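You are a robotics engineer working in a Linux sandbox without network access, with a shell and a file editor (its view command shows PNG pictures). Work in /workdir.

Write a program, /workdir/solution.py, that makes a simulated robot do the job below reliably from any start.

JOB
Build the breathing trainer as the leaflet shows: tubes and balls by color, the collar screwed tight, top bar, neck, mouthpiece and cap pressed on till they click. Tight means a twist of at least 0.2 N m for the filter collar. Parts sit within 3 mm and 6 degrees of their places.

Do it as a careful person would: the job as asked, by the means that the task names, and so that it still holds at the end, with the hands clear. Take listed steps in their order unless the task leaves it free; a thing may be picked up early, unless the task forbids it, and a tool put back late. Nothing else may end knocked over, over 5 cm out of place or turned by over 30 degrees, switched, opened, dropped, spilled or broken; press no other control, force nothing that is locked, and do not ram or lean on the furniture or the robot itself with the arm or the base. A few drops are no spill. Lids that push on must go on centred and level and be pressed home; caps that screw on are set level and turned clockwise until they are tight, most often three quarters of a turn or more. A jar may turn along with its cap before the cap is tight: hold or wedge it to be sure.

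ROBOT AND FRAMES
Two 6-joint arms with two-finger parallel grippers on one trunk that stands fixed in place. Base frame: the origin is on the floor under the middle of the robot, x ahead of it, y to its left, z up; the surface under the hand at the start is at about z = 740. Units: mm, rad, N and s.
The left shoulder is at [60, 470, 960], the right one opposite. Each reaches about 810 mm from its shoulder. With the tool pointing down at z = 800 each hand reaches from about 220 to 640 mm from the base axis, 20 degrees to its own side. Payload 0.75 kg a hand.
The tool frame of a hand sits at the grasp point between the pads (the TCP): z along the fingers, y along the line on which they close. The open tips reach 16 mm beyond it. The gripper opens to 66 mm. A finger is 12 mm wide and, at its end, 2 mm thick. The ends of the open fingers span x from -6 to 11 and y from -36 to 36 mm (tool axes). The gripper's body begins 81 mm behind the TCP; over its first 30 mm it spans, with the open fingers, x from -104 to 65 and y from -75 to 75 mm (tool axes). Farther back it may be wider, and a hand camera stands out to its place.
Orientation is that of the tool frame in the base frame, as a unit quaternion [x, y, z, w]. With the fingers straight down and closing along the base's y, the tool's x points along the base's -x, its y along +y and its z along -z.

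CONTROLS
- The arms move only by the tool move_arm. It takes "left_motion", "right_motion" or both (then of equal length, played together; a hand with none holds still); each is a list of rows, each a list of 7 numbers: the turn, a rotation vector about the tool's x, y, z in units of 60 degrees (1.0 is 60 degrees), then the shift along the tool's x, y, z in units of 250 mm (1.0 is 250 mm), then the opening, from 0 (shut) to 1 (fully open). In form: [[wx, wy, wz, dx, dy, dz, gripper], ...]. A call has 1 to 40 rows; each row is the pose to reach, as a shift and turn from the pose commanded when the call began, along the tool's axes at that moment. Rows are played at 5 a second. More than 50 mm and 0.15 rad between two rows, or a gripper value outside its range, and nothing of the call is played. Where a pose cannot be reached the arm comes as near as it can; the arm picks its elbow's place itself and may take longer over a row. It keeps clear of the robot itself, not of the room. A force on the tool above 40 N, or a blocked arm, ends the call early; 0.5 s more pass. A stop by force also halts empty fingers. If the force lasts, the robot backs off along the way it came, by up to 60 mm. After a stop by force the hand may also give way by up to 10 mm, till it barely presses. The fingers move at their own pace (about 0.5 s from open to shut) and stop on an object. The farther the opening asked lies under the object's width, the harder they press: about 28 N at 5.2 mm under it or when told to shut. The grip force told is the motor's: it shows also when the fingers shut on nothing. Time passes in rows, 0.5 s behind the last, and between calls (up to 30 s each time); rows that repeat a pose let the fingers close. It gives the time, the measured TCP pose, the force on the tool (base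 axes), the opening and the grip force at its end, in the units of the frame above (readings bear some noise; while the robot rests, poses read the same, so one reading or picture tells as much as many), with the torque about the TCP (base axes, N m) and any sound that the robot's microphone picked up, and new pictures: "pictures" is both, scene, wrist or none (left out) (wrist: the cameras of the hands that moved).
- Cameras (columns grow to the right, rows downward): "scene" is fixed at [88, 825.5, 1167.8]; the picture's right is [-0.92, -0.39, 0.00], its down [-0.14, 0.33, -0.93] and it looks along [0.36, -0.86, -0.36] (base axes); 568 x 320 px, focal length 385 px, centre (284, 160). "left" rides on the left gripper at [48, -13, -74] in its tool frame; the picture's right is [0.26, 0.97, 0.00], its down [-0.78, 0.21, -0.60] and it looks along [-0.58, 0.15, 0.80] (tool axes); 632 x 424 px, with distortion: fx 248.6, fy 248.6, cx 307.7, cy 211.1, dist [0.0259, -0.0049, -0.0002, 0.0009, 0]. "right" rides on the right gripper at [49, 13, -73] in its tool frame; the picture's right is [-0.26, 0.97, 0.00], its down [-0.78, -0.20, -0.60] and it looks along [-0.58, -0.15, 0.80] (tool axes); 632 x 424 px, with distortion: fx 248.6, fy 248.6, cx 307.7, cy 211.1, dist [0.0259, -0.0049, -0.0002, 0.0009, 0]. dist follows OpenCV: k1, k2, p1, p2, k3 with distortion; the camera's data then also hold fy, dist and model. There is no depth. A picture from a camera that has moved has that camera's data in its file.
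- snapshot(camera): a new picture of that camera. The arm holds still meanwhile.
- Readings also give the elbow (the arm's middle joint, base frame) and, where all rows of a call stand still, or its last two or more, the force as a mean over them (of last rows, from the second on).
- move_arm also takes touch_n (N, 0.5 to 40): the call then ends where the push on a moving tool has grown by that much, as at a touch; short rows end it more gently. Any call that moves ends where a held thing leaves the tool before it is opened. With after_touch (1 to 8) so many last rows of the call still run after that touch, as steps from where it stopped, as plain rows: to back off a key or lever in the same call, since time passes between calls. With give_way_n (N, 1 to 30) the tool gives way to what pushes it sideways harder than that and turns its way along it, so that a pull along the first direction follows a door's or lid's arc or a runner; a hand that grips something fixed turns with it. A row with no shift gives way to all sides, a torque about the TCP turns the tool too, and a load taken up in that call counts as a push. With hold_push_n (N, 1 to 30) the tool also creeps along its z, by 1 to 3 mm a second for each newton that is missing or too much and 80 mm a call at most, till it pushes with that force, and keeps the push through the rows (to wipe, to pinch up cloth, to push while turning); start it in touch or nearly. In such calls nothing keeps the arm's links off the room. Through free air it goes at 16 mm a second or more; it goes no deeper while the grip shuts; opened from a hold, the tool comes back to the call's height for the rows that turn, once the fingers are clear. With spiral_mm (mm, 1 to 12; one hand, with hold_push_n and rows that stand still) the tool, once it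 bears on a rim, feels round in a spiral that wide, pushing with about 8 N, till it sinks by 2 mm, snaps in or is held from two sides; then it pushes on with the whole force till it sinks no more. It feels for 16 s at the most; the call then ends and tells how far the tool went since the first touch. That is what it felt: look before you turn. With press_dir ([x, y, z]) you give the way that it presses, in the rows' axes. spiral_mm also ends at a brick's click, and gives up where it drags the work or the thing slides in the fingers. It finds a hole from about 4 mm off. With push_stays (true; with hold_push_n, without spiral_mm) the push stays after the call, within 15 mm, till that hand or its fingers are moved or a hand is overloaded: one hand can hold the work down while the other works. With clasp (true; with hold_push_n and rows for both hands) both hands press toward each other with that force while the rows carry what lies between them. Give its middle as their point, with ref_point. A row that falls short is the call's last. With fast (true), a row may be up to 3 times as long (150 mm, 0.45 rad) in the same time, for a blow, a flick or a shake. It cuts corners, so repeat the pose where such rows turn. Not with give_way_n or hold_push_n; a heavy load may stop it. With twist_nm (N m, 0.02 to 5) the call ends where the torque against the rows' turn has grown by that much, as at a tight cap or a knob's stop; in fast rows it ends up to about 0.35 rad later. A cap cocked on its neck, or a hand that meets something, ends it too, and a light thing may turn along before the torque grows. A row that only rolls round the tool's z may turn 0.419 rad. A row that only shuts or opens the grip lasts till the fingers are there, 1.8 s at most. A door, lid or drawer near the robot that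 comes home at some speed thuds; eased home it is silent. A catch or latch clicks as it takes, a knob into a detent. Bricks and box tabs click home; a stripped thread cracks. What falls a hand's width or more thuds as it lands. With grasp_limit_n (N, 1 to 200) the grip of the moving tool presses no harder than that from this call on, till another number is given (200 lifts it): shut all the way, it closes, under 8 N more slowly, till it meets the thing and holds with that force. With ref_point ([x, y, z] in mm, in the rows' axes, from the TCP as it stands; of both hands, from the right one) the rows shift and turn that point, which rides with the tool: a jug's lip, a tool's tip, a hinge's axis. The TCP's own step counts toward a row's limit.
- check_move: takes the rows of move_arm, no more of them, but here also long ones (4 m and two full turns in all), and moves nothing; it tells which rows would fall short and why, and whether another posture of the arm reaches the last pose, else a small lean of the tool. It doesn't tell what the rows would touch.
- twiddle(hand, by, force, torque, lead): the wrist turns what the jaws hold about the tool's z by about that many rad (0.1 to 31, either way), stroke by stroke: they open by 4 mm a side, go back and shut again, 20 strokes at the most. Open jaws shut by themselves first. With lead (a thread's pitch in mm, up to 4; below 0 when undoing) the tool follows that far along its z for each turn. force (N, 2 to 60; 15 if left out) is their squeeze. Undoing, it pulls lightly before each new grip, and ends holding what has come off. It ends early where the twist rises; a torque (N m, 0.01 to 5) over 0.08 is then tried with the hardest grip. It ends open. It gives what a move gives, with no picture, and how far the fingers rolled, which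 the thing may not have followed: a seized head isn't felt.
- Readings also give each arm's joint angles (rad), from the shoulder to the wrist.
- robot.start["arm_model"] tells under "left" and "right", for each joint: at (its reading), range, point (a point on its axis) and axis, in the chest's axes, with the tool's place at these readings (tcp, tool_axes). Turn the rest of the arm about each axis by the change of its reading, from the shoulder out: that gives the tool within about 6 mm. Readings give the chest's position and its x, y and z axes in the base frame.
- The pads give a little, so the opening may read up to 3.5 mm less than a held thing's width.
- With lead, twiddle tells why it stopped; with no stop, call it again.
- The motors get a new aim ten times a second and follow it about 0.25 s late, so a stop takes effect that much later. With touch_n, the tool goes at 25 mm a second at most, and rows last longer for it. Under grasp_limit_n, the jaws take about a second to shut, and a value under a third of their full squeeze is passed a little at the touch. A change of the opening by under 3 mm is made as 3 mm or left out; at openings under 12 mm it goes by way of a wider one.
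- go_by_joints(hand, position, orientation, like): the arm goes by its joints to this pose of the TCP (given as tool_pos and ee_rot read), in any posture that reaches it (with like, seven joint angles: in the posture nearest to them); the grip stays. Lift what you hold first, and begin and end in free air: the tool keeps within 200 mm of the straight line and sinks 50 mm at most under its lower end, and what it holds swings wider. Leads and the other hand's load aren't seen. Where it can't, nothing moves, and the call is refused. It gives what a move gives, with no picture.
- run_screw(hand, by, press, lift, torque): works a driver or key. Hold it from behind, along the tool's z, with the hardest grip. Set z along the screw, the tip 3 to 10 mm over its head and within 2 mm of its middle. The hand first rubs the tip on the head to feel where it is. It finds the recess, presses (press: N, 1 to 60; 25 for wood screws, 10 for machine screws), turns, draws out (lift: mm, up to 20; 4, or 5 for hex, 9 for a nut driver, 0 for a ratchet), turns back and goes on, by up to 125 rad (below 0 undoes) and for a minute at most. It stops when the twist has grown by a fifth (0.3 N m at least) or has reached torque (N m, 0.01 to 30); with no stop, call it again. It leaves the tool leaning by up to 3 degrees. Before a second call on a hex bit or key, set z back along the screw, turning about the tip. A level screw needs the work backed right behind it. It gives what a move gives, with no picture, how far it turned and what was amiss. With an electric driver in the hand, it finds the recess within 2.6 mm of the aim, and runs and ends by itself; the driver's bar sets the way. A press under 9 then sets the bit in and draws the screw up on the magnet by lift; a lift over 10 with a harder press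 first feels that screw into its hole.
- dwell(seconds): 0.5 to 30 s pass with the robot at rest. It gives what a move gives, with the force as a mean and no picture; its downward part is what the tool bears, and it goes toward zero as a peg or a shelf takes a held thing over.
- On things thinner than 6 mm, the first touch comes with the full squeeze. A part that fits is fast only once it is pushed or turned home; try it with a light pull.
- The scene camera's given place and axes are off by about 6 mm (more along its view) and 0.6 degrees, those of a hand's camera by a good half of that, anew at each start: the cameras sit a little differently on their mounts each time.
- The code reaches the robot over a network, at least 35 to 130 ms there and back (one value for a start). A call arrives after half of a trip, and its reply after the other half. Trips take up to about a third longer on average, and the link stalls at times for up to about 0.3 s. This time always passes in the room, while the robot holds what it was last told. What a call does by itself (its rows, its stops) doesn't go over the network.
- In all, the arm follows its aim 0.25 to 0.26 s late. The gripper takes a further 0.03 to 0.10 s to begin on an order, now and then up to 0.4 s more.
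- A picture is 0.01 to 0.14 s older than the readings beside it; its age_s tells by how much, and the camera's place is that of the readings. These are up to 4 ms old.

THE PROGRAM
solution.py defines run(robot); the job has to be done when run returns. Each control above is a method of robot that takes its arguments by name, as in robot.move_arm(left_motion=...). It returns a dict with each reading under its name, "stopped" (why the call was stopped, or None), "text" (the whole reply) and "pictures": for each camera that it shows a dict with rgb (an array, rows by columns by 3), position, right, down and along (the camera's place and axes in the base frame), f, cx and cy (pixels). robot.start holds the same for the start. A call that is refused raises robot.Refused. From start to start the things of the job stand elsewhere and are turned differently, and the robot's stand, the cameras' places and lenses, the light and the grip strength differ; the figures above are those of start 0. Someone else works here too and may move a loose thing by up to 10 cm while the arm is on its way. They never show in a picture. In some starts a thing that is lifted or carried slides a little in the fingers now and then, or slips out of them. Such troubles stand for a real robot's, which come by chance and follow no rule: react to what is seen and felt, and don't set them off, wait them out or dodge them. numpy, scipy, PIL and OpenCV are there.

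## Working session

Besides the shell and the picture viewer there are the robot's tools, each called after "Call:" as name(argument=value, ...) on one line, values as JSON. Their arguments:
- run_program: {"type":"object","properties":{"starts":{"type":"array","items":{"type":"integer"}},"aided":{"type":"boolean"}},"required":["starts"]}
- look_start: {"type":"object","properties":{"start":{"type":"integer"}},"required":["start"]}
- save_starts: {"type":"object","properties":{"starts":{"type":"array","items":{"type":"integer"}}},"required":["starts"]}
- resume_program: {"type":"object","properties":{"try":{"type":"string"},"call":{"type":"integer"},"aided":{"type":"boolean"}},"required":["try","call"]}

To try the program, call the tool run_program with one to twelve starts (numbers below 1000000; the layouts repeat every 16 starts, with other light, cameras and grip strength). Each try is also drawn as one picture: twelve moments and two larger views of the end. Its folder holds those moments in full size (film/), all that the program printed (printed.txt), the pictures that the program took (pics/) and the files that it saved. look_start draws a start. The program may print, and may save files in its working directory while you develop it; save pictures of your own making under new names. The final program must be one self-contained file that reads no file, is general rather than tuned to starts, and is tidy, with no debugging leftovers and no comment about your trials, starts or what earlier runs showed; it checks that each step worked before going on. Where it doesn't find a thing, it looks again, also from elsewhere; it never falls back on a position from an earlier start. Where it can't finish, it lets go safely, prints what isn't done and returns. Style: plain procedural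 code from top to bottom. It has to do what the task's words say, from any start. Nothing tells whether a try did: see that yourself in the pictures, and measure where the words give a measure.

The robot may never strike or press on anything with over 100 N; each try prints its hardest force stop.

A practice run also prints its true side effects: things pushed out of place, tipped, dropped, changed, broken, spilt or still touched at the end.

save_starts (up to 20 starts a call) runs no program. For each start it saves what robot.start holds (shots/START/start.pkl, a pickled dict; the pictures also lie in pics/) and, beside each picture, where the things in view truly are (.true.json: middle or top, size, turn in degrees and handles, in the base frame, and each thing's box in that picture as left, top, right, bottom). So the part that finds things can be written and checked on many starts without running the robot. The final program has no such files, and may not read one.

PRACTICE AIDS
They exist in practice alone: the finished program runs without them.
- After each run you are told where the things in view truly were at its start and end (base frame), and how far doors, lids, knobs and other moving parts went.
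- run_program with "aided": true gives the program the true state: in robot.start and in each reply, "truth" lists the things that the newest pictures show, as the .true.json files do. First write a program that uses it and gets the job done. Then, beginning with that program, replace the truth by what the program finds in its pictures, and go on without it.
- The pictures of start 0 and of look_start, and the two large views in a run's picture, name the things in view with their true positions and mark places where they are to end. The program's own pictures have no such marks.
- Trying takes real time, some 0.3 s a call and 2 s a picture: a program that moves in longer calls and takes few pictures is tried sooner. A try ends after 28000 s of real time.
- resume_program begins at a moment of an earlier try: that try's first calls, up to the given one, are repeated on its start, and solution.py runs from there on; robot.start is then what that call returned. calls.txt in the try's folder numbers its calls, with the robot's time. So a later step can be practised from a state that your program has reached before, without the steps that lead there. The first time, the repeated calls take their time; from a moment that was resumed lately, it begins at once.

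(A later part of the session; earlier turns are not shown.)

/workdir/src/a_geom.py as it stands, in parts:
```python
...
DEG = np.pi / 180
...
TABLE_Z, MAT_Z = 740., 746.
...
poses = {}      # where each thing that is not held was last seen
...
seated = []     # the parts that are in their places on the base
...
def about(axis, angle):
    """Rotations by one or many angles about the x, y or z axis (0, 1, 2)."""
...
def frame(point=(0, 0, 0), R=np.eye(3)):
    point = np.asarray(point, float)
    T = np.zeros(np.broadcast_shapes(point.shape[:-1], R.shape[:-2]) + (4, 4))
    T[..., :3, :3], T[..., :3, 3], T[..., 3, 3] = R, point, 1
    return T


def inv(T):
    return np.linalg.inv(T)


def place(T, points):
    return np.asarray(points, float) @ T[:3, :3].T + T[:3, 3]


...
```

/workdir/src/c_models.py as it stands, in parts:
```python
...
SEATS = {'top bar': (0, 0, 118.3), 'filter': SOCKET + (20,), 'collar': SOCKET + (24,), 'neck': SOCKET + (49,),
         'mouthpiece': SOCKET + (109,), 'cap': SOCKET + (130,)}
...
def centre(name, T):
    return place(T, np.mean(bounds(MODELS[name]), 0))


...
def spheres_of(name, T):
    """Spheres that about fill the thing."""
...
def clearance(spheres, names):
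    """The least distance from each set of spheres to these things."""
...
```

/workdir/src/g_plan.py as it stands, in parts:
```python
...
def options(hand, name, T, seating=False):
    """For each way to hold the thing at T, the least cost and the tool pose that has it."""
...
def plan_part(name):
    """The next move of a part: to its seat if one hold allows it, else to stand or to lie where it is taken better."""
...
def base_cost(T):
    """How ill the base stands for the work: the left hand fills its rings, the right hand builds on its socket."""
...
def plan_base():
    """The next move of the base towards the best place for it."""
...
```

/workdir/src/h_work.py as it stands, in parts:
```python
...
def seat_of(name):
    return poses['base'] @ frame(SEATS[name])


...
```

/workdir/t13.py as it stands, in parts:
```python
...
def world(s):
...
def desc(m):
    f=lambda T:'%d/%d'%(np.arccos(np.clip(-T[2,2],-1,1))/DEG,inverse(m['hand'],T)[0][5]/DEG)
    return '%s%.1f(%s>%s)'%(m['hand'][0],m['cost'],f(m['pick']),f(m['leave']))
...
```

```bash
cd /workdir; cat src/h_work.py
```

```text
# ---------------------------------------------------------------- moving and looking

SURVEY = [(280, 200, 1000, -75, -8), (370, 120, 1000, -15, -16), (400, 280, 960, -10, 0), (520, 240, 1000, -105, -8),
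          (500, 400, 950, -90, 0), (370, 360, 950, -105, -16), (280, 400, 950, -75, 0)]   # x, y, z, yaw, pitch (left hand)
GOOD_SCORE, SURE_SCORE = .4, .5


def travel(hand, goal):
    """Takes the tool to a pose along a path that keeps clear of everything."""
    q = joints_for(hand, goal)
    lack, path = route(hand, true_joints(hand), q)
    if lack < 0: say('  route lack', lack)  # DEV
    if lack < -10:
        raise Trouble('the %s arm has no free way' % hand)
    follow(hand, path)
    learn_lag(hand, q)


def park(hand):
    goal = frame((270, 420 * SIDE[hand], 1000), downward(0))
    if np.linalg.norm(gap(goal, tool(hand))[:3]) > 30:
        travel(hand, goal)


def stand_off(grip):
    return grip @ frame((0, 0, -STAND_OFF))


def views_from(hand, stations):
    views = []
    arms[hand]['grip'] = FULL_OPENING
    park(other_hand(hand))
    for station in stations:
        travel(hand, station)
        views.append(look(hand))
    return views


def views_around(hand, point):
    park(other_hand(hand))
    return views_from(hand, viewpoints(hand, point, 3))


def survey_views(hand):
    s = SIDE[hand]
    return views_from(hand, [frame((x, s * y, z), downward(s * yaw, pitch)) for x, y, z, yaw, pitch in SURVEY])


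def assembly():
    """The model of the base with the parts that are on it."""
    return MODELS['base'] + [dict(solid, low=solid['low'] + SEATS[name], high=solid['high'] + SEATS[name])
                             for name in seated for solid in MODELS[name]]


def set_base(T):
    poses['base'] = T
    poses.update({name: seat_of(name) for name in seated})


def seat_of(name):
    return poses['base'] @ frame(SEATS[name])


def sight_base(views, moved):
    """Finds the base in these views and calibrates the arms by it; tells whether any of them shows it."""
    count = len(sightings)
    for view in views:
        found = refind_base(locate_camera(view), assembly(), poses['base'], 50)
        if found['score'] > .5 and found['count'] > 120:
            note_base(view, found, moved and len(sightings) == count)
            set_base(sightings[-1]['stay']['T'])
        dev_fit('sight', view, 'base', assembly(), found)  # DEV
    for view in views:
        locate_camera(view)
    return len(sightings) > count


def spot_base(views):
    """Looks for the base all over these views; tells whether it is there."""
    fits = [(found, view) for view in views for found in find_base(view, assembly()) if found['score'] > .5 and found['count'] > 120]
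    if not fits:
        return False
    found, best = max(fits, key=lambda f: base_merit(f[0]))
    set_base(found['T'])
    return sight_base(sorted(views, key=lambda view: (view['hand'] != best['hand'], np.abs(view['reading'] - best['reading']).sum())), True)


def study_base(moved):
    """Takes close views of the base with both hands, and gives them."""
    views = []
    for hand in sorted(SIDE, key=lambda hand: abs(tool(hand)[1, 3])):
        close = views_around(hand, place(poses['base'], (10, -20, 30)))
        if not (sight_base(close, moved) or spot_base(close) or spot_base(survey_views(hand))) and views and moved:
            raise Trouble('the base is not in sight')
        moved = moved and not any(s['reading'] is view['reading'] for s in sightings for view in close)
        views += close
    return [locate_camera(view) for view in views]


def survey():
    """Looks the table over and finds the mat, the leaflet, the base and the parts."""
    views = []
    for hand in SIDE:
        views += survey_views(hand)
        fit_mount(hand, views[-len(SURVEY):])
    if not spot_base(views):
        raise Trouble('the base is not in sight')
    find_mat(views)
    views += study_base(False)
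    find_mat([locate_camera(view) for view in views])
    if STOP < 0: return  # DEV
    search(PARTS, views)
    for name in PARTS: say('found', name, DEV['score'].get(name), *([centre(name, poses[name]) - DEV['truth'][TN[name]]['centre'], standing(poses[name]), DEV['truth'][TN[name]]['tilt']] if name in poses and TN[name] in DEV['truth'] else []))  # DEV


def shown(view, name, T, others):
    """How well a view shows the thing at T among others: by its borders, and a ball, which has few, by its colour."""
    if kind(name) == 'ball':
        disc = np.c_[np.indices((9, 9)).reshape(2, -1).T * 2 - 8, np.zeros(81)] @ view['T'][:3, :3].T
        pixels = pixels_of(view, centre(name, T) + disc)[None]
        hues = [cast_scene(view, scene, pixels)[1] for scene in (others, others + [(MODELS[name], T)])]
        telling = (hues[0] != hues[1]) * sample(view['free'], pixels)
        return .7 * (hue_at(view, MODELS[name][0]['hue'], pixels) * telling).sum() / max(telling.sum(), 25)
    found = fit([view], MODELS[name], T, T, spread(1, 3 if name == 'collar' else 1.5, .5, .5), others, (4, 2.5))
    return found['score'] * min(found['count'] / 12, 1) * (np.linalg.norm(gap(found['T'], T)[:2]) < 4)


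def shown_on_seat(views, name):
    """How well the two best of these views show the part in its place on the base."""
    T = shifted(seat_of(name), 5 * UP * (name == 'collar' and name not in seated))
    others = [([solid for solid in model if solid['hue'] != 'clear'], pose) for model, pose in scene_without(name)]
    scores = [shown(view, name, T, others) for view in views]
    say('  on seat', name, np.round(np.array(scores) * 100))  # DEV
    return np.mean(sorted(scores)[-2:])


def look_for(name):
    """Looks for a loose part, first round the place where it was, then all over the table; gives how well it was seen."""
    last, views = astray.get(name), []
    hands = sorted(SIDE, key=lambda hand: 0 if last is None else np.linalg.norm(shoulder(hand) - last))
    for hand, close in [(hands[0], True)] * (last is not None) + [(hand, False) for hand in hands]:
        views += views_around(hand, np.r_[last[:2], MAT_Z]) if close else survey_views(hand)
        score = search([name], views)
        say('  look for', name, hand, close, float(score), name in poses and centre(name, poses[name]), DEV['truth'].get(TN[name], {}).get('centre'))  # DEV
        if score > SURE_SCORE:
            break
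    return score


def like(name, T, reference):
    """The pose that looks the same as T and is turned the least from the reference."""
    if kind(name) == 'ball':
        return shifted(reference, centre(name, T) - centre(name, reference))
    if not is_round(name):
        return min(T @ symmetries(name), key=lambda option: np.linalg.norm(gap(option, reference)[3:]))
    axis = T[:3, 2] * (-1 if name == 'filter' and T[:3, 2] @ reference[:3, 2] < 0 else 1)
    turned = frame(R=swing(reference[:3, 2], axis) @ reference[:3, :3])
    return shifted(turned, centre(name, T) - centre(name, turned))


def refind(view, name, anyhow=False):
    """Fits a loose thing near the place where it was; with anyhow, also resting in any other way."""
    model, T = MODELS[name], poses[name]
    if name == 'base':
        return refind_base(view, model, T, 40)
    span = 18 * view['f'] / np.linalg.norm(centre(name, T) - view['T'][:3, 3])
    T = best_shift(view, model, T, span)[1]
    starts = [T, poses[name]] + [f['T'] for f in (match_spot(view, name, pixels_of(view, place(T, anchor_of(name)))) if anyhow else [])]
    fits = [fit([view], model, start, *resting(name, start), scene_without(name)) for start in starts]
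    found = max(fits, key=lambda f: merit(f) + .04 * (f['T'][:3, 2] @ T[:3, 2] > .9))
    return dict(found, T=like(name, found['T'], T))


def inspect(hand, name):
    """Looks at a loose thing from close by, and at what lies round it; tells whether it is there."""
    view, last = look(hand), centre(name, poses[name])
    found = refind(view, name, True)
    dev_fit('inspect', view, name, MODELS[name], found)  # DEV
    stayed = np.linalg.norm(centre(name, found['T']) - last) < 8 and found['T'][:3, 2] @ poses[name][:3, 2] > .95
    if merit(found) < GOOD_SCORE + .05 - .15 * stayed:
        return False
    poses[name] = found['T']
    for other in [n for n in PARTS if n in poses and n != name and n not in seated]:
        if np.linalg.norm(centre(other, poses[other]) - last) < 140:
            found = refind(view, other)
            if merit(found) > SURE_SCORE:
                poses[other] = found['T']
    return True


# ---------------------------------------------------------------- picking and placing

PAD = np.array([3.5, 0, 8.5])


def grip_weight(hand, name, T, shift, tilt):
    """The weight of the expected pose of a held thing, which can slide and pivot only between the pads."""
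    grip = tool(hand)
    lever = np.eye(6)
    lever[:3, 3:] = np.cross(np.eye(3), place(grip, PAD) - T[:3, 3]).T
    axes = both_axes(grip[:3, :3]).T @ lever
    return axes.T @ np.diag(1 / np.square([shift, .25, shift, .4 * DEG, (.01 if kind(name) == 'ball' else tilt) * DEG, .4 * DEG])) @ axes


def centred(name, in_hand):
    """The pose that a thing takes in the hand when the fingers close on it."""
    if kind(name) == 'ball':
        return shifted(in_hand, centre(name, in_hand) * (0, -1, 0))
    across = in_hand[:3, 0 if name == 'base' else 1]
    R = swing(in_hand[:3, 2], in_hand[:3, 2] * (1, 0, 1)) if is_round(name) else swing(across, across * (0, 1, 0))
    local = place(inv(in_hand), PAD)
    pivot = (np.sign(local[0]) * 83.4, 0, local[2]) if name == 'base' else local * ((0, 0, 1) if is_round(name) else (1, 0, 1))
    R = R @ in_hand[:3, :3]
    return frame(place(in_hand, pivot) * (1, 0, 1) - R @ pivot, R)


def holding(hand):
    name = arms[hand]['held']
    return name is not None and -5 < arms[hand]['opening'] - WIDTHS[kind(name)] < 3


def check_hold(hand):
    if not holding(hand):
        raise Trouble('the %s is not in the fingers' % arms[hand]['held'])


def see_held(view):
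    """Finds how the held thing sits in the fingers."""
    hand = view['hand']
    check_hold(hand)
    name, in_hand, fits = arms[hand]['held'], arms[hand]['in_hand'], []
    for x, z, pivot in [(0, 0, 0), (-4, 0, 0), (4, 0, 0), (0, -5, 0), (0, 5, 0), (0, 10, 0), (0, 0, -7), (0, 0, 7)]:
        T = tool(hand) @ frame(PAD + (x, 0, z), about(1, pivot * DEG * (kind(name) != 'ball'))) @ frame(-PAD) @ in_hand
        found = fit([view], MODELS[name], T, T, grip_weight(hand, name, T, 1.5, 2), scene_without(name), (7, 4, 2.5, 2.5))
        fits.append(dict(found, score=found['score'] - .05 * any((x, z, pivot))))
    found = max(fits, key=merit)
    if merit(found) > PLAIN_SCORE + .1:
        arms[hand]['in_hand'] = inv(tool(hand)) @ found['T']
    dev_fit('held', view, name, MODELS[name], found); say('     slid', gap(arms[hand]['in_hand'], in_hand) * [1, 1, 1, 57, 57, 57], arms[hand]['opening'])  # DEV


def reach_for(name, plan):
    """Brings a hand before a loose thing, wherever that lies by now; gives the planned move and the hold."""
    searched = False
    for _ in range(5):
        move = plan()
        if move is None:
            raise Trouble('no hand can take the %s' % name)
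        say('MOVE', name, move['hand'], float(move['cost']), move['seating'], move['goal'][:3, 3])  # DEV
        hand, hold = move['hand'], inv(poses[name]) @ move['pick']
        before = grip_costs(hand, name, poses[name], move['pick'], 25, 14)
        park(other_hand(hand))
        arms[hand]['grip'] = min(WIDTHS[kind(name)] + 14, FULL_OPENING)
        travel(hand, stand_off(move['pick']))
        if not inspect(hand, name) and not searched:
            searched, astray[name] = True, centre(name, poses[name])
            if name == 'base':
                study_base(True)
            elif not look_for(name):
                raise Trouble('the %s is not in sight' % name)
            continue
        step, after = gap(poses[name] @ hold, move['pick']), grip_costs(hand, name, poses[name], poses[name] @ hold, 25, 14)
        if np.linalg.norm(step[:3]) < 12 and np.linalg.norm(step[3:]) < .25 and after < before + 1.2:
            return move, hold
    raise Trouble('the %s keeps changing its place' % name)


def pick(name, plan):
    """Takes up a loose thing for the move that the plan gives; gives that move."""
    move, hold = reach_for(name, plan)
    hand = move['hand']
    slide(hand, stand_off(poses[name] @ hold))
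    settle(hand, stand_off(poses[name] @ hold), 2, PAD)
    slide(hand, poses[name] @ hold)
    view = look(hand)
    found = fit([view], MODELS[name], poses[name], poses[name], spread(1.5, 1, 1, 2), scene_without(name))
    dev_fit('at grip', view, name, MODELS[name], found); say('     moved', gap(found['T'], poses[name]) * [1, 1, 1, 57, 57, 57])  # DEV
    if merit(found) > GOOD_SCORE:
        poses[name] = found['T']
    settle(hand, poses[name] @ hold, 1.2, PAD)
    arms[hand].update(held=name, origin=poses[name], in_hand=centred(name, inv(tool(hand)) @ poses.pop(name)))
    set_grip(hand, 0)
    say('  grip', arms[hand]['opening'], link['reply'][hand + '_finger_force'])  # DEV
    check_hold(hand)
    slide(hand, shifted(tool(hand), 25 * UP))
    check_hold(hand)
    return dict(move, goal=move['leave'] @ inv(hold))


def release(hand):
    """Takes the load off the hand, opens the fingers a little and backs away from what they held."""
    follow(hand, [true_joints(hand)])
    set_grip(hand, arms[hand]['opening'] + 9)
    slide(hand, stand_off(tool(hand)))


def let_go(hand):
    """Opens the fingers a little and backs away from what they held."""
    arm = arms[hand]
    name, arm['held'] = arm['held'], None
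    poses[name] = tool(hand) @ arm['in_hand']
    set_grip(hand, WIDTHS[kind(name)] + 8)
    slide(hand, stand_off(tool(hand)))


def put_down(hand, goal):
    """Sets the held thing down on the mat or the table."""
    name = arms[hand]['held']
    travel(hand, shifted(goal, 25 * UP) @ inv(arms[hand]['in_hand']))
    see_held(look(hand))
    grip = goal @ inv(arms[hand]['in_hand'])
    slide(hand, shifted(grip, 7 * UP))
    settle(hand, shifted(grip, 7 * UP), 1.5, PAD)
    slide(hand, shifted(grip, -2.5 * UP), 3)
    check_hold(hand)
    let_go(hand)
    poses[name] = resting(name, poses[name])[0]


# ---------------------------------------------------------------- assembling

CLICKING = ['top bar', 'neck', 'mouthpiece', 'cap']
OFFSETS = [(0, 0), (0, 0), (1.5, 0), (-.8, 1.3), (-.8, -1.3)]       # from the aim, try after try, in the base's axes
BAR_OFFSETS = [(0, 0), (-3, 0), (3, 0), (-6, 0), (6, 0), (0, 2), (0, -2)]


def see_assembly(view):
    """Finds the base, with what is on it, in a close view."""
    hand, model, T = view['hand'], assembly(), poses['base']
    held = [(MODELS[arms[hand]['held']], tool(hand) @ arms[hand]['in_hand'])] if arms[hand]['held'] else []
    weight = spread(2, 1.5, .4, .7)
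    found = fit([view], model, T, T, weight, held)
    if found['score'] < .55:
        steps = np.vstack([np.eye(6)[[0, 1, 5]] * sign for sign in (1, -1)]) * (4, 4, 0, 0, 0, .05)
        starts = [best_shift(view, model, T, 40)[1]] + [nudged(T, step) for step in steps]
        fits = [fit([view], model, start, start, weight / 4, held) for start in starts]
        found = max([found] + fits, key=lambda f: merit(f) + .05 * (f is found))
    dev_fit('assembly', view, 'base', model, found)  # DEV
    if merit(found) < GOOD_SCORE - .1:
        raise Trouble('the base is not in its place')
    set_base(found['T'])


def aim(hand):
    """Looks, and gives the tool pose that has the held part where it is let go."""
    name, view = arms[hand]['held'], look(hand)
    see_held(view)
    see_assembly(view)
    T = tool(hand) @ arms[hand]['in_hand']
    goal = release_pose(name)
    return like(name, goal, T) @ inv(arms[hand]['in_hand'])


def press_home(hand, grip, point):
    """Presses the held part harder and harder till it clicks."""
    clicks = link['clicks']
    for force in range(10, 36, 5):
        press(hand, grip, point, [force - 3, force - 1, force, force])
        say('  press', force, gap(tool(hand), grip) * [1, 1, 1, 57, 57, 57], link['reply'][hand + '_force'], arms[hand]['opening'])  # DEV
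        if link['clicks'] > clicks:
            break
    press(hand, grip, point, np.linspace(force, 0, 6))
    say('  unloaded', gap(tool(hand), grip) * [1, 1, 1, 57, 57, 57], link['reply'][hand + '_force'])  # DEV


def insert(hand, goal):
    """Lowers the held part into its seat and, if it is one that clicks, presses it till it does."""
    name, clicks = arms[hand]['held'], link['clicks']
    entry = ENTRIES[kind(name)]
    if name == 'top bar':
        travel(hand, shifted(goal, 35 * UP + 55 * poses['base'][:3, 1]) @ inv(arms[hand]['in_hand']))
        see_assembly(look(hand))
    travel(hand, shifted(goal, (entry + 14) * UP) @ inv(arms[hand]['in_hand']))
    for offset in BAR_OFFSETS if name == 'top bar' else OFFSETS:
        slide(hand, shifted(aim(hand), (entry + 4) * UP))
        grip = shifted(aim(hand), poses['base'][:3, :2] @ offset)
        tip = centre(name, arms[hand]['in_hand']) if kind(name) == 'ball' else arms[hand]['in_hand'][:3, 3]
        point = place(grip, tip)
        settle(hand, shifted(grip, (entry + 3) * UP), .6, tip)
        slide(hand, grip, 3)
        say('  lowered', place(tool(hand), tip) - point, link['reply'][hand + '_force'])  # DEV
        if kind(name) not in DROPS or place(tool(hand), tip)[2] > point[2] + 2:
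            press(hand, grip, point, [2, 4, 4, 4, 0])
            say('  tried', place(tool(hand), tip) - point, link['reply'][hand + '_force'])  # DEV
        check_hold(hand)
        entered = place(tool(hand), tip)[2] < point[2] + entry - 4
        if entered and name in CLICKING and link['clicks'] == clicks:
            press_home(hand, grip, point)
        if link['clicks'] > clicks if name in CLICKING else entered:
            return
        slide(hand, shifted(grip, (entry + 10) * UP))
    raise Trouble('the %s does not go home' % name)


def seat(hand, goal):
    """Puts the held part in its place, lets go of it and checks that it has stayed there."""
    name = arms[hand]['held']
    insert(hand, goal)
    let_go(hand)
    if name == 'collar':
        return
    seated.append(name)
    view = look(hand)
    see_assembly(view)
    T = seat_of(name); found = fit([view], MODELS[name], T, T, spread(3, 4, 3, .5), scene_without(name))  # DEV
    dev_fit('seated', view, name, MODELS[name], found); say('     off seat', gap(inv(poses['base']) @ found['T'], frame(SEATS[name])) * [1, 1, 1, 57, 57, 57], [DEV['truth'].get(TN[name], {}).get(k) for k in ('centre', 'foot_top_z', 'tilt')])  # DEV
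    if kind(name) in ('tube', 'filter') and shown_on_seat([view], name) < PLAIN_SCORE + .1:
        review()


def review():
    """Looks the assembly over from all sides. A part that is seen not in its place but elsewhere counts as loose again."""
    views = study_base(True)
    for name in seated[::-1]:
        covered = name == 'filter' and 'collar' in poses and on_socket('collar')
        if not covered and shown_on_seat(views, name) < PLAIN_SCORE + .05:
            astray[name] = seat_of(name)[:3, 3]
            if look_for(name) > GOOD_SCORE:
                seated.remove(name)
            else:
                poses[name] = seat_of(name)
                print('The %s is seen neither in its place nor elsewhere' % name)
    return views


# ---------------------------------------------------------------- the collar

THREAD_PITCH = 3.3
TIGHT_TWIST, LEAST_TWIST = .48, .3              # N m on the wrist, its friction included: to aim for, and if the pads slip
WIDE_TURN, NARROW_TURN = 104 * DEG, 22 * DEG    # to either side; only in a wide turn does the hand pass over the top bar
PASSING_HEIGHT = 74.                            # of the tool above the base's foot, for that
COLLAR_GRIP, HIGHEST_GRIP = 42., 46.5           # of the tool above the collar's rim


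def on_socket(name):
    offset = poses[name][:3, 3] - seat_of(name)[:3, 3]
    return np.hypot(*offset[:2]) < 8 and offset[2] > -8


def steady_base(hand, busy):
    """Grips the top bar, well clear of the other hand's postures, and bears down on it."""
    ways = [frame((x, 0, 15), downward(spin, lean)) @ frame(-PAD) for x in (-65, -45) for spin in (0, 180) for lean in (-20, 0, 20)]
    grips = poses['top bar'] @ np.array(ways)
    costs = grip_costs(hand, 'top bar', poses['top bar'], grips, 25, 14)
    spheres = arm_spheres(hand, inverse(hand, grips)[0], FULL_OPENING)
    apart = np.min([from_other_arm(hand, spheres, q) for q in busy], 0)
    costs = np.where(apart > 5, costs + np.maximum(60 - apart, 0) / 8, np.inf)
    say('  steady', costs, apart)  # DEV
    if np.isinf(costs).all():
        return
    grip = grips[costs.argmin()]
    arms[hand]['grip'] = WIDTHS['bar'] + 14
    travel(hand, stand_off(grip))
    settle(hand, stand_off(grip), 2, PAD)
    slide(hand, grip)
    settle(hand, grip, 1.5, PAD)
    set_grip(hand, 0)
    if abs(arms[hand]['opening'] - WIDTHS['bar']) > 4:
        raise Trouble('the top bar is not in the fingers')
    press(hand, tool(hand), place(tool(hand), PAD), [3, 6, 8, 8])


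def grip_collar(hand, R, lowest):
    """Opens the fingers, turns the tool to the axes R, finds the collar and grips its spigot, with the tool no lower than given."""
    set_grip(hand, WIDTHS['collar'] + 8)
    above = poses['collar'][:3, 3] + (HIGHEST_GRIP + 5) * UP
    follow(hand, joint_path(hand, [true_joints(hand)] + [joints_for(hand, frame(above, axes)) for axes in (tool(hand)[:3, :3], R)]))
    view = look(hand)
    starts = [shifted(poses['collar'], rise * UP) for rise in (0, 4, -4)]
    found = max((fit([view], MODELS['collar'], T, T, spread(2, 2, .5, .5), scene_without('collar')) for T in starts), key=merit)
    dev_fit('collar', view, 'collar', MODELS['collar'], found); say('  truth', [DEV['truth'].get(TN['collar'], {}).get(k) for k in ('centre', 'yaw', 'foot_top_z')], DEV['truth'].get(TN['base'], {}).get('yaw'))  # DEV
    if merit(found) < GOOD_SCORE:
        raise Trouble('the collar is not on the socket')
    poses['collar'] = frame(found['T'][:3, 3])
    x, y, z = found['T'][:3, 3]
    settle(hand, frame((x, y, max(z + COLLAR_GRIP, lowest)), R), .8, PAD)
    set_grip(hand, 0)


def twist(hand):
    """The wrist's clockwise torque, from how far it lags behind its command."""
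    return -SIDE[hand] * (arms[hand]['command'] - arms[hand]['reading'])[5] * STIFFNESS[5]


def turn_collar(hand, sweep, step):
    """One clockwise stroke that follows the thread down; tells whether it met a firm twist."""
    in_hand, twists = centred('collar', inv(tool(hand)) @ poses['collar']), [0] * 3
    start = tool(hand) @ in_hand
    for angle in np.linspace(0, sweep, 2 + int(sweep / step))[1:]:
        goal = frame(start[:3, 3] - angle / (2 * np.pi) * THREAD_PITCH * UP, about(2, -angle) @ start[:3, :3])
        press(hand, goal @ inv(in_hand), start[:3, 3], [3])
        twists.append(twist(hand))
        say('   turn', int(angle / DEG), gap(tool(hand), goal @ inv(in_hand)) * [1, 1, 1, 57, 57, 57], link['reply'][hand + '_ft_torque'], link['reply']['left_ft_torque'][2], arms[hand]['opening'], 'twist', float(twists[-1]), 'z', float(tool(hand)[2, 3] - poses['base'][2, 3]))  # DEV
        if abs(arms[hand]['opening'] - WIDTHS['collar']) > 4:
            raise Trouble('the collar is not in the fingers')
        firm = twists[-1] >= TIGHT_TWIST or min(twists[-4:]) >= LEAST_TWIST
        if firm:
            break
    poses['collar'] = frame(place(tool(hand), in_hand[:3, 3]))
    follow(hand, [true_joints(hand)])
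    return firm


def screw_collar():
    """The left hand holds the base while the right hand turns the collar: in wide strokes, then in narrow ones till it is tight."""
    facing = about(2, np.arctan2(poses['base'][1, 0], poses['base'][0, 0])) @ downward(90)
    park('left')
    arms['right']['grip'] = WIDTHS['collar'] + 8
    travel('right', frame(seat_of('collar')[:3, 3] + 95 * UP, facing))
    see_assembly(look('right'))
    poses['collar'] = frame(np.r_[seat_of('collar')[:2, 3], poses['collar'][2, 3]])
    passing = poses['base'][2, 3] + PASSING_HEIGHT
    grips = frame(np.r_[seat_of('collar')[:2, 3], passing], facing @ about(2, np.linspace(-WIDE_TURN, WIDE_TURN, 9)))
    steady_base('left', inverse('right', grips)[0])
    wide = True
    for _ in range(30):
        wide = wide and poses['collar'][2, 3] + HIGHEST_GRIP > passing
        half, step, lowest = (WIDE_TURN, 20 * DEG, passing) if wide else (NARROW_TURN, 8 * DEG, 0)
        grip_collar('right', facing @ about(2, -half), lowest)
        if turn_collar('right', 2 * half, step):
            if not wide:
                break
            wide = False
    else:
        raise Trouble('the collar does not get tight')
    say('  collar ends', poses['collar'][:3, 3] - seat_of('collar')[:3, 3])  # DEV
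    if poses['collar'][2, 3] > seat_of('collar')[2, 3] + 7:
        raise Trouble('the collar is stuck')
    seated.append('collar')
    if arms['left']['grip'] == 0:
        release('left')
    park('left')
    release('right')
    see_assembly(look('right'))
    say('  truth', [DEV['truth'].get(TN['collar'], {}).get(k) for k in ('centre', 'yaw', 'foot_top_z')], DEV['truth'].get(TN['base'], {}).get('yaw'))  # DEV
```

```bash
cd /workdir; cat src/i_main.py src/dev.py; cat t13.py; cat pl.py
```

```text
# ---------------------------------------------------------------- the job

def free_hands():
    """Puts back what a hand still carries, and lets go of what it only holds on to."""
    for hand, arm in arms.items():
        follow(hand, [true_joints(hand)])
        if holding(hand):
            slide(hand, shifted(tool(hand), 25 * UP))
        if holding(hand):
            put_down(hand, arm['origin'])
        elif arm['grip'] == 0:
            if arm['held'] == 'base':
                poses['base'] = resting('base', tool(hand) @ arm['in_hand'])[0]
            elif arm['held']:
                astray[arm['held']] = place(tool(hand), PAD)
            arm['held'] = None
            release(hand)


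def recover():
    """After a step that did not work: frees the hands and looks how things stand."""
    free_hands()
    views = review()
    name = next((name for name in PARTS if name not in seated), None)
    if name in ('filter', 'collar') or name and kind(name) in ('tube', 'ball'):
        if (name not in poses or on_socket(name)) and shown_on_seat(views, name) > SURE_SCORE:
            poses[name] = shifted(seat_of(name), 5 * UP * (name == 'collar'))
            seated.extend([name] * (name != 'collar'))


def place_base():
    """Moves the base towards its place for the work; tells whether it is there."""
    move = pick('base', plan_base)
    put_down(move['hand'], move['goal'])
    if move['last'] or not inspect(move['hand'], 'base'):
        study_base(True)
    return move['last'] and np.linalg.norm(gap(poses['base'], move['goal']) * (1, 1, 1, 100, 100, 100)) < 30


def move_part(name):
    """Moves a part to its seat, or to a better place for that."""
    if name not in poses and not look_for(name):
        raise Trouble('the %s is not in sight' % name)
    if name == 'collar' and on_socket(name):
        return screw_collar()
    move = pick(name, lambda: plan_part(name))
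    (seat if move['seating'] else put_down)(move['hand'], move['goal'])
    if name == PARTS[PARTS.index('top bar') - 1] and name in seated or len(seated) == len(PARTS):
        review()


def build():
    """Does one step after the other; after one that did not work, it looks anew and goes on from what it sees."""
    placed, troubled, failures = bool(seated), False, 0
    for _ in range(60):
        todo = [name for name in PARTS if name not in seated]
        todo = [name for name in todo if name in PARTS[:STOP]]  # DEV
        if not (todo or troubled) or failures > 5:
            return
        try:
            if troubled:
                recover()
            elif not placed:
                placed = place_base()
            else:
                move_part(todo[0])
                failures *= todo[0] not in seated
            troubled = False
            dev_check(str(todo[:1]) + ' %d' % len(seated))  # DEV
        except Trouble as trouble:
            say('TROUBLE', trouble)  # DEV
            print('Trying again, since', trouble)
            troubled, failures = True, failures + 1


def run(robot):
    start_arms(Tap(robot))
    try:
        if not dev_resume():
            survey()
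            dev_check('survey')
            if STOP < 0: return dev_save()
        build()
        free_hands()
        for hand in SIDE:
            park(hand)
    except Exception:
        import traceback; say(traceback.format_exc()); print(traceback.format_exc()[-400:])
    print('left to do:', [name for name in PARTS if name not in seated])
    dev_save()




import resource, pickle, time, copy, os, base64, zlib
np.set_printoptions(precision=1, suppress=True, linewidth=170)
DEV = dict(calls=[], truth={}, t0=time.time(), settle=[], checks={}, fits=[], first=0, log=[])
def say(*a):
    s = '[%d] ' % (DEV['first'] + len(DEV['calls']) - 1) + ' '.join(str(np.round(x, 2)) if isinstance(x, float) else str(x) for x in a)
    DEV['log'].append(s)
    with open('log.txt', 'a') as f: f.write(s + '\n')
class Tap:
    def __init__(s, robot):
        s.r = robot; s.start = robot.start; s.Refused = robot.Refused; s.keep('start', {}, robot.start)
        if 'RESUME' in globals(): s.start = dict(robot.start, pictures={h: dict(right=(1, 0, 0), down=(0, 1, 0), along=(0, 0, 1), position=(0, 0, 0)) for h in SIDE})
    def keep(s, name, a, r):
        for o in r.get('truth') or []: DEV['truth'][o['name']] = o
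        e = {k: v for k, v in r.items() if k != 'pictures'}
        e['pictures'] = {c: {k: (cv2.imencode('.png', v)[1] if k == 'rgb' else v) for k, v in p.items()} for c, p in (r.get('pictures') or {}).items()}
        e['commands'] = {h: a_.get('command') for h, a_ in arms.items()}
        DEV['calls'].append(e)
    def __getattr__(s, name):
        def f(**a):
            r = getattr(s.r, name)(**a); s.keep(name, a, r)
            t = [l for l in r.get('text', '').split('\n') if not l.startswith(('stops so far', 'time_s', 'left', 'right', 'chest', 'truth', 'picture')) and l.strip()]
            if r.get('stopped') or t: say('   !', r.get('stopped'), str(t)[:300])
            return r
        return f
def dev_state():
    return copy.deepcopy(dict(arms=arms, poses=poses, astray=astray, seated=seated, sightings=sightings))
def dev_check(label):
    DEV['checks'][DEV['first'] + len(DEV['calls']) - 1] = (label, dev_state()); say('CHECK', label, 'real', int(time.time() - DEV['t0']), 'cpu', int(time.process_time()), 'MB', resource.getrusage(0).ru_maxrss // 1000, 'sim', link['reply']['time_s'])
def dev_resume():
    if 'RESUME' not in globals(): return False
    DEV['first'], st = pickle.loads(zlib.decompress(base64.b64decode(RESUME)))
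    arms.update(st['arms']); poses.update(st['poses']); seated.extend(st['seated']); astray.update(st.get('astray', {})); sightings.extend(st['sightings'])
    return True
def dev_fit(label, view, name, model, found):
    DEV['fits'].append(dict(label=label, call=len(DEV['calls']) - 1, hand=view['hand'], camera=view['T'], mount=mount(view['hand']), name=name, model=model, T=found['T'], score=found['score'], count=found['count']))
    o = DEV['truth'].get(TN.get(name)); err = ''
    if o: err = (place(found['T'], (0, -34, 62.5)) if name == 'base' else centre(name, found['T'])) - o['centre']
    say('  fit', label, name, 'score', float(found['score']), found['count'], 'err', err, 'tilt', int(angle_between(found['T'][:3, 2], UP) / DEG), o and o['tilt'])
TN = {'base': 'trainer base', 'top bar': 'top bar', 'filter': 'pleated filter', 'collar': 'filter collar', 'neck': 'ribbed neck', 'mouthpiece': 'mouthpiece', 'cap': 'dust cap', 'leaflet': 'trainer leaflet'}
for c in COLOURS: TN[c + ' tube'] = c + ' banded tube'; TN[c + ' ball'] = c + ' float ball'
def dev_save():
    pickle.dump(DEV, open('dev.pkl', 'wb'))
exec(open('off.py').read())
import json
def truth(s):
    tr={}
    for f in sorted(glob.glob(f'shots/{s}/pics/*.true.json')):
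        for o in json.load(open(f))['things']: tr[o['name']]=o
    return tr
def world(s):
    tr=truth(s); poses.clear(); seated.clear(); o=tr['trainer board']; poses['mat']=frame(o['centre'][:2]+[740],about(2,(o['yaw']+90)*DEG))
    o=tr.get('trainer leaflet')
    if o: R=about(2,(o['yaw']+90)*DEG); poses['leaflet']=frame(o['centre']-R@[96.5,0,133],R@about(1,30*DEG))
    poses['base']=true_base(tr['trainer base'])
    for n in PARTS:
        o=tr[TN[n]]; R=np.eye(3)
        if n=='top bar': R=about(2,o['yaw']*DEG)
        elif o['tilt']>45 and 'ball' not in n: R=about(2,(0 if 'tube' in n else 180+o['yaw']%50-25)*DEG)@about(1,np.pi/2)
        poses[n]=set_down(n,np.array(o['centre']),R)
def desc(m):
    f=lambda T:'%d/%d'%(np.arccos(np.clip(-T[2,2],-1,1))/DEG,inverse(m['hand'],T)[0][5]/DEG)
    return '%s%.1f(%s>%s)'%(m['hand'][0],m['cost'],f(m['pick']),f(m['leave']))
D=load('runs/009_start17')
for h in SIDE: arms[h]['reading']=joints_for(h,frame((280,400*SIDE[h],1000),downward(0,0)))
for s in eval(sys.argv[1]):
    world(s); t=time.time(); out=[]
    for k in range(3):
        m=plan_base()
        if not m: out.append('BASE FAIL'); break
        poses['base']=m['goal']; out.append(desc(m))
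        if m['last']: break
    T=poses['base']; out.append('base %s %d c%.1f'%(place(inv(poses['mat']),T[:3,3])[:2].round(),np.arctan2(T[1,0],T[0,0])/DEG,base_cost(T)))
    for n in PARTS:
        o=[]
        for k in range(4):
            m=plan_part(n)
            if not m: o.append('FAIL'); break
            o.append(desc(m))
            if m['seating']: break
            poses[n]=m['goal']
        poses[n]=poses['base']@frame(SEATS[n]); seated.append(n)
        if len(o)>1 or 'FAIL' in o or m['cost']>3: out.append(n+':'+' '.join(o))
    print(s,int(time.time()-t),' | '.join(out),flush=True)
# pl.py run : plan on found poses
exec(open('sv.py').read())
def desc(m):
    f=lambda T:'%d/%d'%(np.arccos(np.clip(-T[2,2],-1,1))/DEG,inverse(m['hand'],T)[0][5]/DEG)
    return '%s%.1f(%s>%s)'%(m['hand'][0],m['cost'],f(m['pick']),f(m['leave']))
def plan_all(s):
    for h in SIDE: arms[h]['reading']=joints_for(h,frame((280,400*SIDE[h],1000),downward(0,0)))
    t=time.time(); out=[]
    for k in range(3):
        m=plan_base()
        if not m: out.append('BASE FAIL'); break
        poses['base']=m['goal']; out.append(desc(m))
        if m['last']: break
    T=poses['base']; out.append('base %s %d c%.1f'%(place(inv(poses['mat']),T[:3,3])[:2].round(),np.arctan2(T[1,0],T[0,0])/DEG,base_cost(T)))
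    for n in PARTS:
        o=[]
        for k in range(5):
            m=plan_part(n)
            if not m: o.append('FAIL'); pickle.dump((dict(poses),list(seated),n),open('/tmp/fail_%s_%s.pkl'%(s,n.replace(' ','')),'wb')); break
            o.append(desc(m))
            if m['seating']: break
            poses[n]=m['goal']
        poses[n]=poses['base']@frame(SEATS[n]); seated.append(n)
        if len(o)>2 or 'FAIL' in o or m['cost']>3: out.append(n+':'+' '.join(o))
        elif len(o)>1: out.append(n+':2')
    print(s,int(time.time()-t),' | '.join(out),flush=True)
if __name__=='__main__':
  for run in sys.argv[1:]:
    D=load('runs/'+run); poses.update(pickle.load(open('runs/'+run+'/found.pkl','rb')))
    for n in PARTS: poses[n]=resting(n,poses[n])[0]
    plan_all(run[9:])
```

View /workdir/v/a.png

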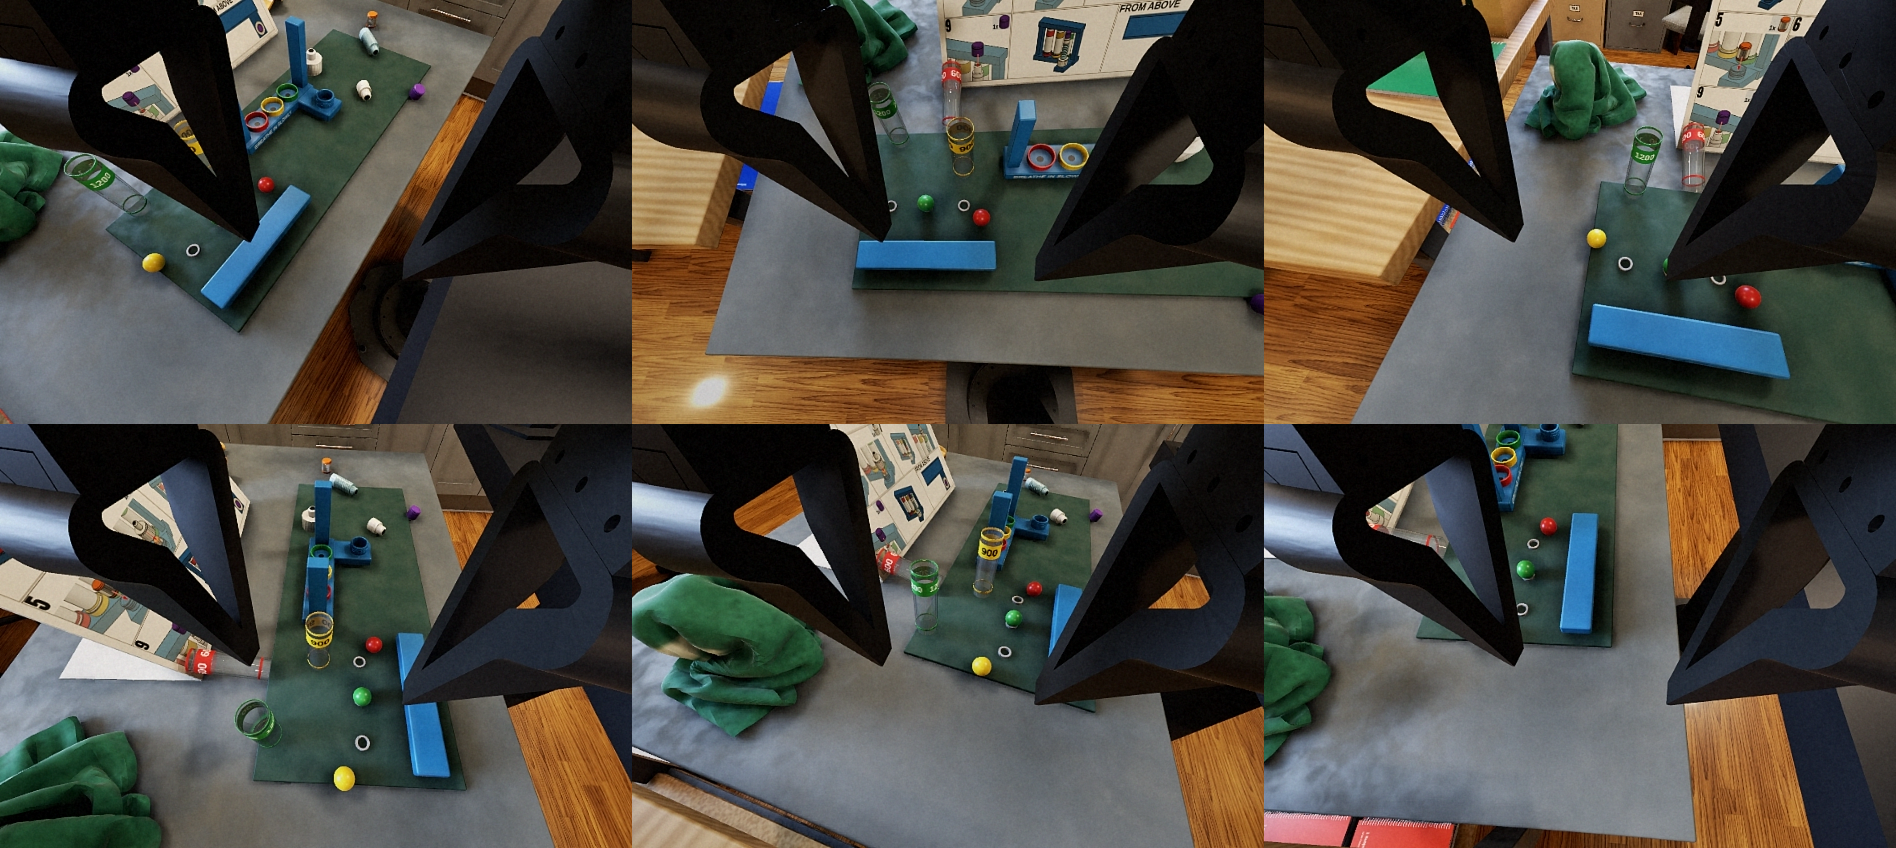

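```bash
cd /workdir; cat off.py sv.py; cat runs/017_start22/log.txt | cut -c1-200 | tail -30; ls runs/017_start22
```

```text
import glob,sys
for f in sorted(glob.glob('/workdir/src/[a-z]_*.py')): exec(compile(open(f).read(),f,'exec'))
exec(open('/workdir/src/dev.py').read())
def load(d):
    D=pickle.load(open(d+'/dev.pkl','rb'))
    class R: pass
    R.start=decode(D['calls'][0])
    if D.get('first'): R.start['pictures']={h: dict(right=(1, 0, 0), down=(0, 1, 0), along=(0, 0, 1), position=(0, 0, 0)) for h in SIDE}
    link.clear(); arms.clear(); poses.clear(); seated.clear(); sightings.clear(); start_arms(R)
    return D
def decode(e):
    e=dict(e); e['pictures']={c:dict(p,rgb=cv2.imdecode(p['rgb'],1)) for c,p in e['pictures'].items()}; return e
def views_of(D,idx=None):
    out=[]
    for i,e in enumerate(D['calls']):
        if idx is not None and i not in idx: continue
        for h in e['pictures']:
            if h!='scene':
                take_readings(decode(e)); out.append(dict(last_view(h),i=i))
    return out
TN={'base':'trainer base','top bar':'top bar','filter':'pleated filter','collar':'filter collar','neck':'ribbed neck','mouthpiece':'mouthpiece','cap':'dust cap','leaflet':'trainer leaflet'}
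for c in COLOURS: TN[c+' tube']=c+' banded tube'; TN[c+' ball']=c+' float ball'
def true_base(o):
    R=about(2,o['yaw']*DEG); return frame(np.array(o['centre'])-R@[0,-34,62.5],R)
def draw(v,items,sc=2,others=(),flip=True):
    im=cv2.resize(v['rgb'][:,:,::-1],None,fx=sc,fy=sc,interpolation=cv2.INTER_CUBIC)
    im[cv2.resize(v['free'],None,fx=sc,fy=sc)<.5,2]=110
    for model,T in items:
        P,n,hue=contour(v,model,T,list(others))
        for p in pixels_of(v,place(T,P)): cv2.circle(im,tuple(np.round((p+.5)*sc-.5).astype(int)),1 if sc>1.5 else 0,(255,0,255),-1)
    return np.ascontiguousarray(im[::-1,::-1]) if flip else im
def sheet(ims,cols,f='v/a.png'):
    ims=list(ims)
    while len(ims)%cols: ims.append(ims[0]*0)
    cv2.imwrite('/workdir/'+f,np.vstack([np.hstack(ims[i:i+cols]) for i in range(0,len(ims),cols)]))
exec(open('off.py').read())
def survey_state(run):
    D=load('runs/'+run); c=min(D['checks']); st=D['checks'][c][1]
    arms.update(copy.deepcopy(st['arms'])); poses.update(st['poses']); sightings.extend(st['sightings'])
    views=views_of(D,range(1,c+1))
    truth={}
    for e in D['calls'][:c+1]:
        for o in e.get('truth') or []: truth[o['name']]=o
    return D,views,truth
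def logged_views(run,name,labels=None):
    D=load('runs/'+run); out=[]
    for f in D['fits']:
        if f['name']==name and (labels is None or f['label'] in labels):
            take_readings(decode(D['calls'][f['call']])); arms[f['hand']]['mount']=f['mount']; arms[f['hand']]['mount_error']=np.zeros(6)
            v=last_view(f['hand']); v['T']=f['camera']; out.append((v,f))
    return out
[30]   fit sight base score 0.78 246 err [11.6  5.8  6.9] tilt 3 0
[30]   fit sight base score 0.96 13 err [-5.5  7.4 -5.5] tilt 0 0
[30]   fit sight base score 0.7 197 err [-5.7  4.8 -4.6] tilt 0 0
[30]   fit sight base score 0.72 171 err [-10.7   5.8  -3.8] tilt 0 0
[30]   fit sight base score 0.71 104 err [-10.1   7.5  -3.1] tilt 0 0
[30]   fit sight base score 0.75 125 err [-9.8  7.5 -5.2] tilt 0 0
[30]   fit sight base score 0.71 150 err [-5.9 10.  -1. ] tilt 0 0
[30]   fit sight base score 0.59 129 err [  9.8 -11.2   7.8] tilt 3 0
[30]   fit sight base score 0.66 8 err [-7.8  4.2 -2.7] tilt 0 0
[30]   fit sight base score 0.77 166 err [-6.7  4.6 -4.9] tilt 1 0
[30]   fit sight base score 0.77 176 err [-3.4  2.9 -5.9] tilt 0 0
[30]   fit sight base score 0.6 95 err [-4.6 -2.2 -6.1] tilt 0 0
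[30]   fit sight base score 0.75 115 err [-6.5 -0.1 -3.4] tilt 0 0
[30]   fit sight base score 0.74 146 err [-2.6 -1.7 -5.1] tilt 0 0
[36]   fit sight base score 0.77 338 err [-4.2  0.7 -1.5] tilt 0 0
[36]   fit sight base score 0.74 324 err [-3.3  0.4 -1. ] tilt 0 0
[36]   fit sight base score 0.78 327 err [-4.   1.3  1.5] tilt 0 0
calls.txt
film
film.png
log.txt
pics
printed.txt
solution.py
```

```bash
cd /workdir; export OMP_NUM_THREADS=1 OPENBLAS_NUM_THREADS=1; cat > t25.py <<'E'
import sys; a=sys.argv[1:]; sys.argv=['x','[]']
exec(open('t13.py').read())
world(6)
print({n:centre(n,T).round() for n,T in poses.items()})
m=plan_base(); poses['base']=m['goal']; print(desc(m),m['goal'][:3,3],m['last'])
print('leaflet',poses['leaflet'][:3,3])
n='red tube'
print(clearance(spheres_of(n,poses[n]),['leaflet']))
for rem in [None,'yellow tube','green tube']:
    if rem: poses[rem]=seat_of(rem) if 0 else poses['base']@frame(SEATS[rem]); seated.append(rem)
    c,g=options('left',n,poses[n]); print(rem,np.isfinite(c).sum(),c.min())
    m=plan_part(n); print(m and desc(m), m and m['seating'])
E
python3 t25.py 2>&1 | tail -20
```

```text
{'mat': array([467., 191., 747.]), 'base': array([496., -20., 810.]), 'red tube': array([644., 156., 759.]), 'yellow tube': array([525., 136., 798.]), 'green tube': array([581., 240., 797.]), 'red ball': array([444., 110., 758.]), 'yellow ball': array([489., 284., 756.]), 'green ball': array([465., 190., 758.]), 'top bar': array([390., 185., 758.]), 'filter': array([ 530., -401.,  753.]), 'collar': array([ 552., -175.,  765.]), 'neck': array([ 487., -309.,  759.]), 'mouthpiece': array([ 420., -163.,  758.]), 'cap': array([ 335., -225.,  751.])}
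r28.4(15/44>15/17) [410. -20. 746.] True
Traceback (most recent call last):
  File "/workdir/t25.py", line 6, in <module>
    print('leaflet',poses['leaflet'][:3,3])
                    ~~~~~^^^^^^^^^^^
KeyError: 'leaflet'
```

```bash
cd /workdir; export OMP_NUM_THREADS=1 OPENBLAS_NUM_THREADS=1; cat > t25.py <<'E'
import sys; a=sys.argv[1:]; sys.argv=['x','[]']
exec(open('t13.py').read())
for s in range(16):
    world(s); 
    if 'leaflet' in poses: print(s,poses['leaflet'][:3,3].round(), place(inv(poses['mat']),poses['leaflet'][:3,3]).round(), poses['mat'][:3,3].round())
world(6)
print(poses['mat'].round(2))
poses['leaflet']=frame((690,-20,740),about(1,30*DEG))
def at(x, y, yaw): return poses['mat'] @ frame((x, y, MAT_Z - TABLE_Z), about(2, yaw * DEG))
goals = [((x,y,yaw),base_cost(at(x, y, yaw))) for x in range(-70, 21, 10) for y in range(-60, 101, 12) for yaw in range(-90, -9, 10)]
print(sorted(goals,key=lambda g:g[1])[:12])
m=plan_base(); poses['base']=m['goal']; print(desc(m),m['goal'][:3,3],m['last'])
n='red tube'
print(clearance(spheres_of(n,poses[n]),['leaflet']))
for rem in [None,'yellow tube','green tube']:
    if rem: poses[rem]=seat_of(rem) if 0 else poses['base']@frame(SEATS[rem]); seated.append(rem)
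    c,g=options('left',n,poses[n]); print(rem,np.isfinite(c).sum(),c.min())
    m=plan_part(n); print(m and desc(m), m and m['seating'])
E
python3 t25.py 2>&1 | tail -40
```

```text
0 [622.  44. 740.] [252.  14.   0.] [370.  30. 740.]
2 [602. -33. 740.] [232. -13.   0.] [370. -20. 740.]
9 [621.  60. 740.] [251. -20.   0.] [370.  80. 740.]
11 [608. -26. 740.] [238.  -6.   0.] [370. -20. 740.]
[[  1.  -0.   0. 470.]
 [  0.   1.   0. -20.]
 [  0.   0.   1. 740.]
 [  0.   0.   0.   1.]]
[((-60, 0, -60), np.float64(13.936074155515318)), ((-50, 12, -50), np.float64(14.125125275504407)), ((-60, 12, -60), np.float64(14.360515501915796)), ((-40, 12, -40), np.float64(14.471835403483231)), ((-40, 24, -40), np.float64(14.48221724551294)), ((-40, 12, -50), np.float64(15.372632407308476)), ((-30, 24, -30), np.float64(15.41424344423567)), ((-50, 12, -60), np.float64(15.50792837539871)), ((-50, 0, -70), np.float64(15.607659757586667)), ((-30, 12, -30), np.float64(15.74299581303312)), ((-30, 12, -40), np.float64(15.776030286296937)), ((-50, 0, -60), np.float64(15.847888746754585))]
r28.4(15/44>15/17) [410. -20. 746.] True
1.97007776765526
None 0 inf
None None
yellow tube 2 4.040635273200262
l13.5(46/73>46/-126) False
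green tube 10 2.6198472754055504
l8.3(21/25>15/-108) False
```

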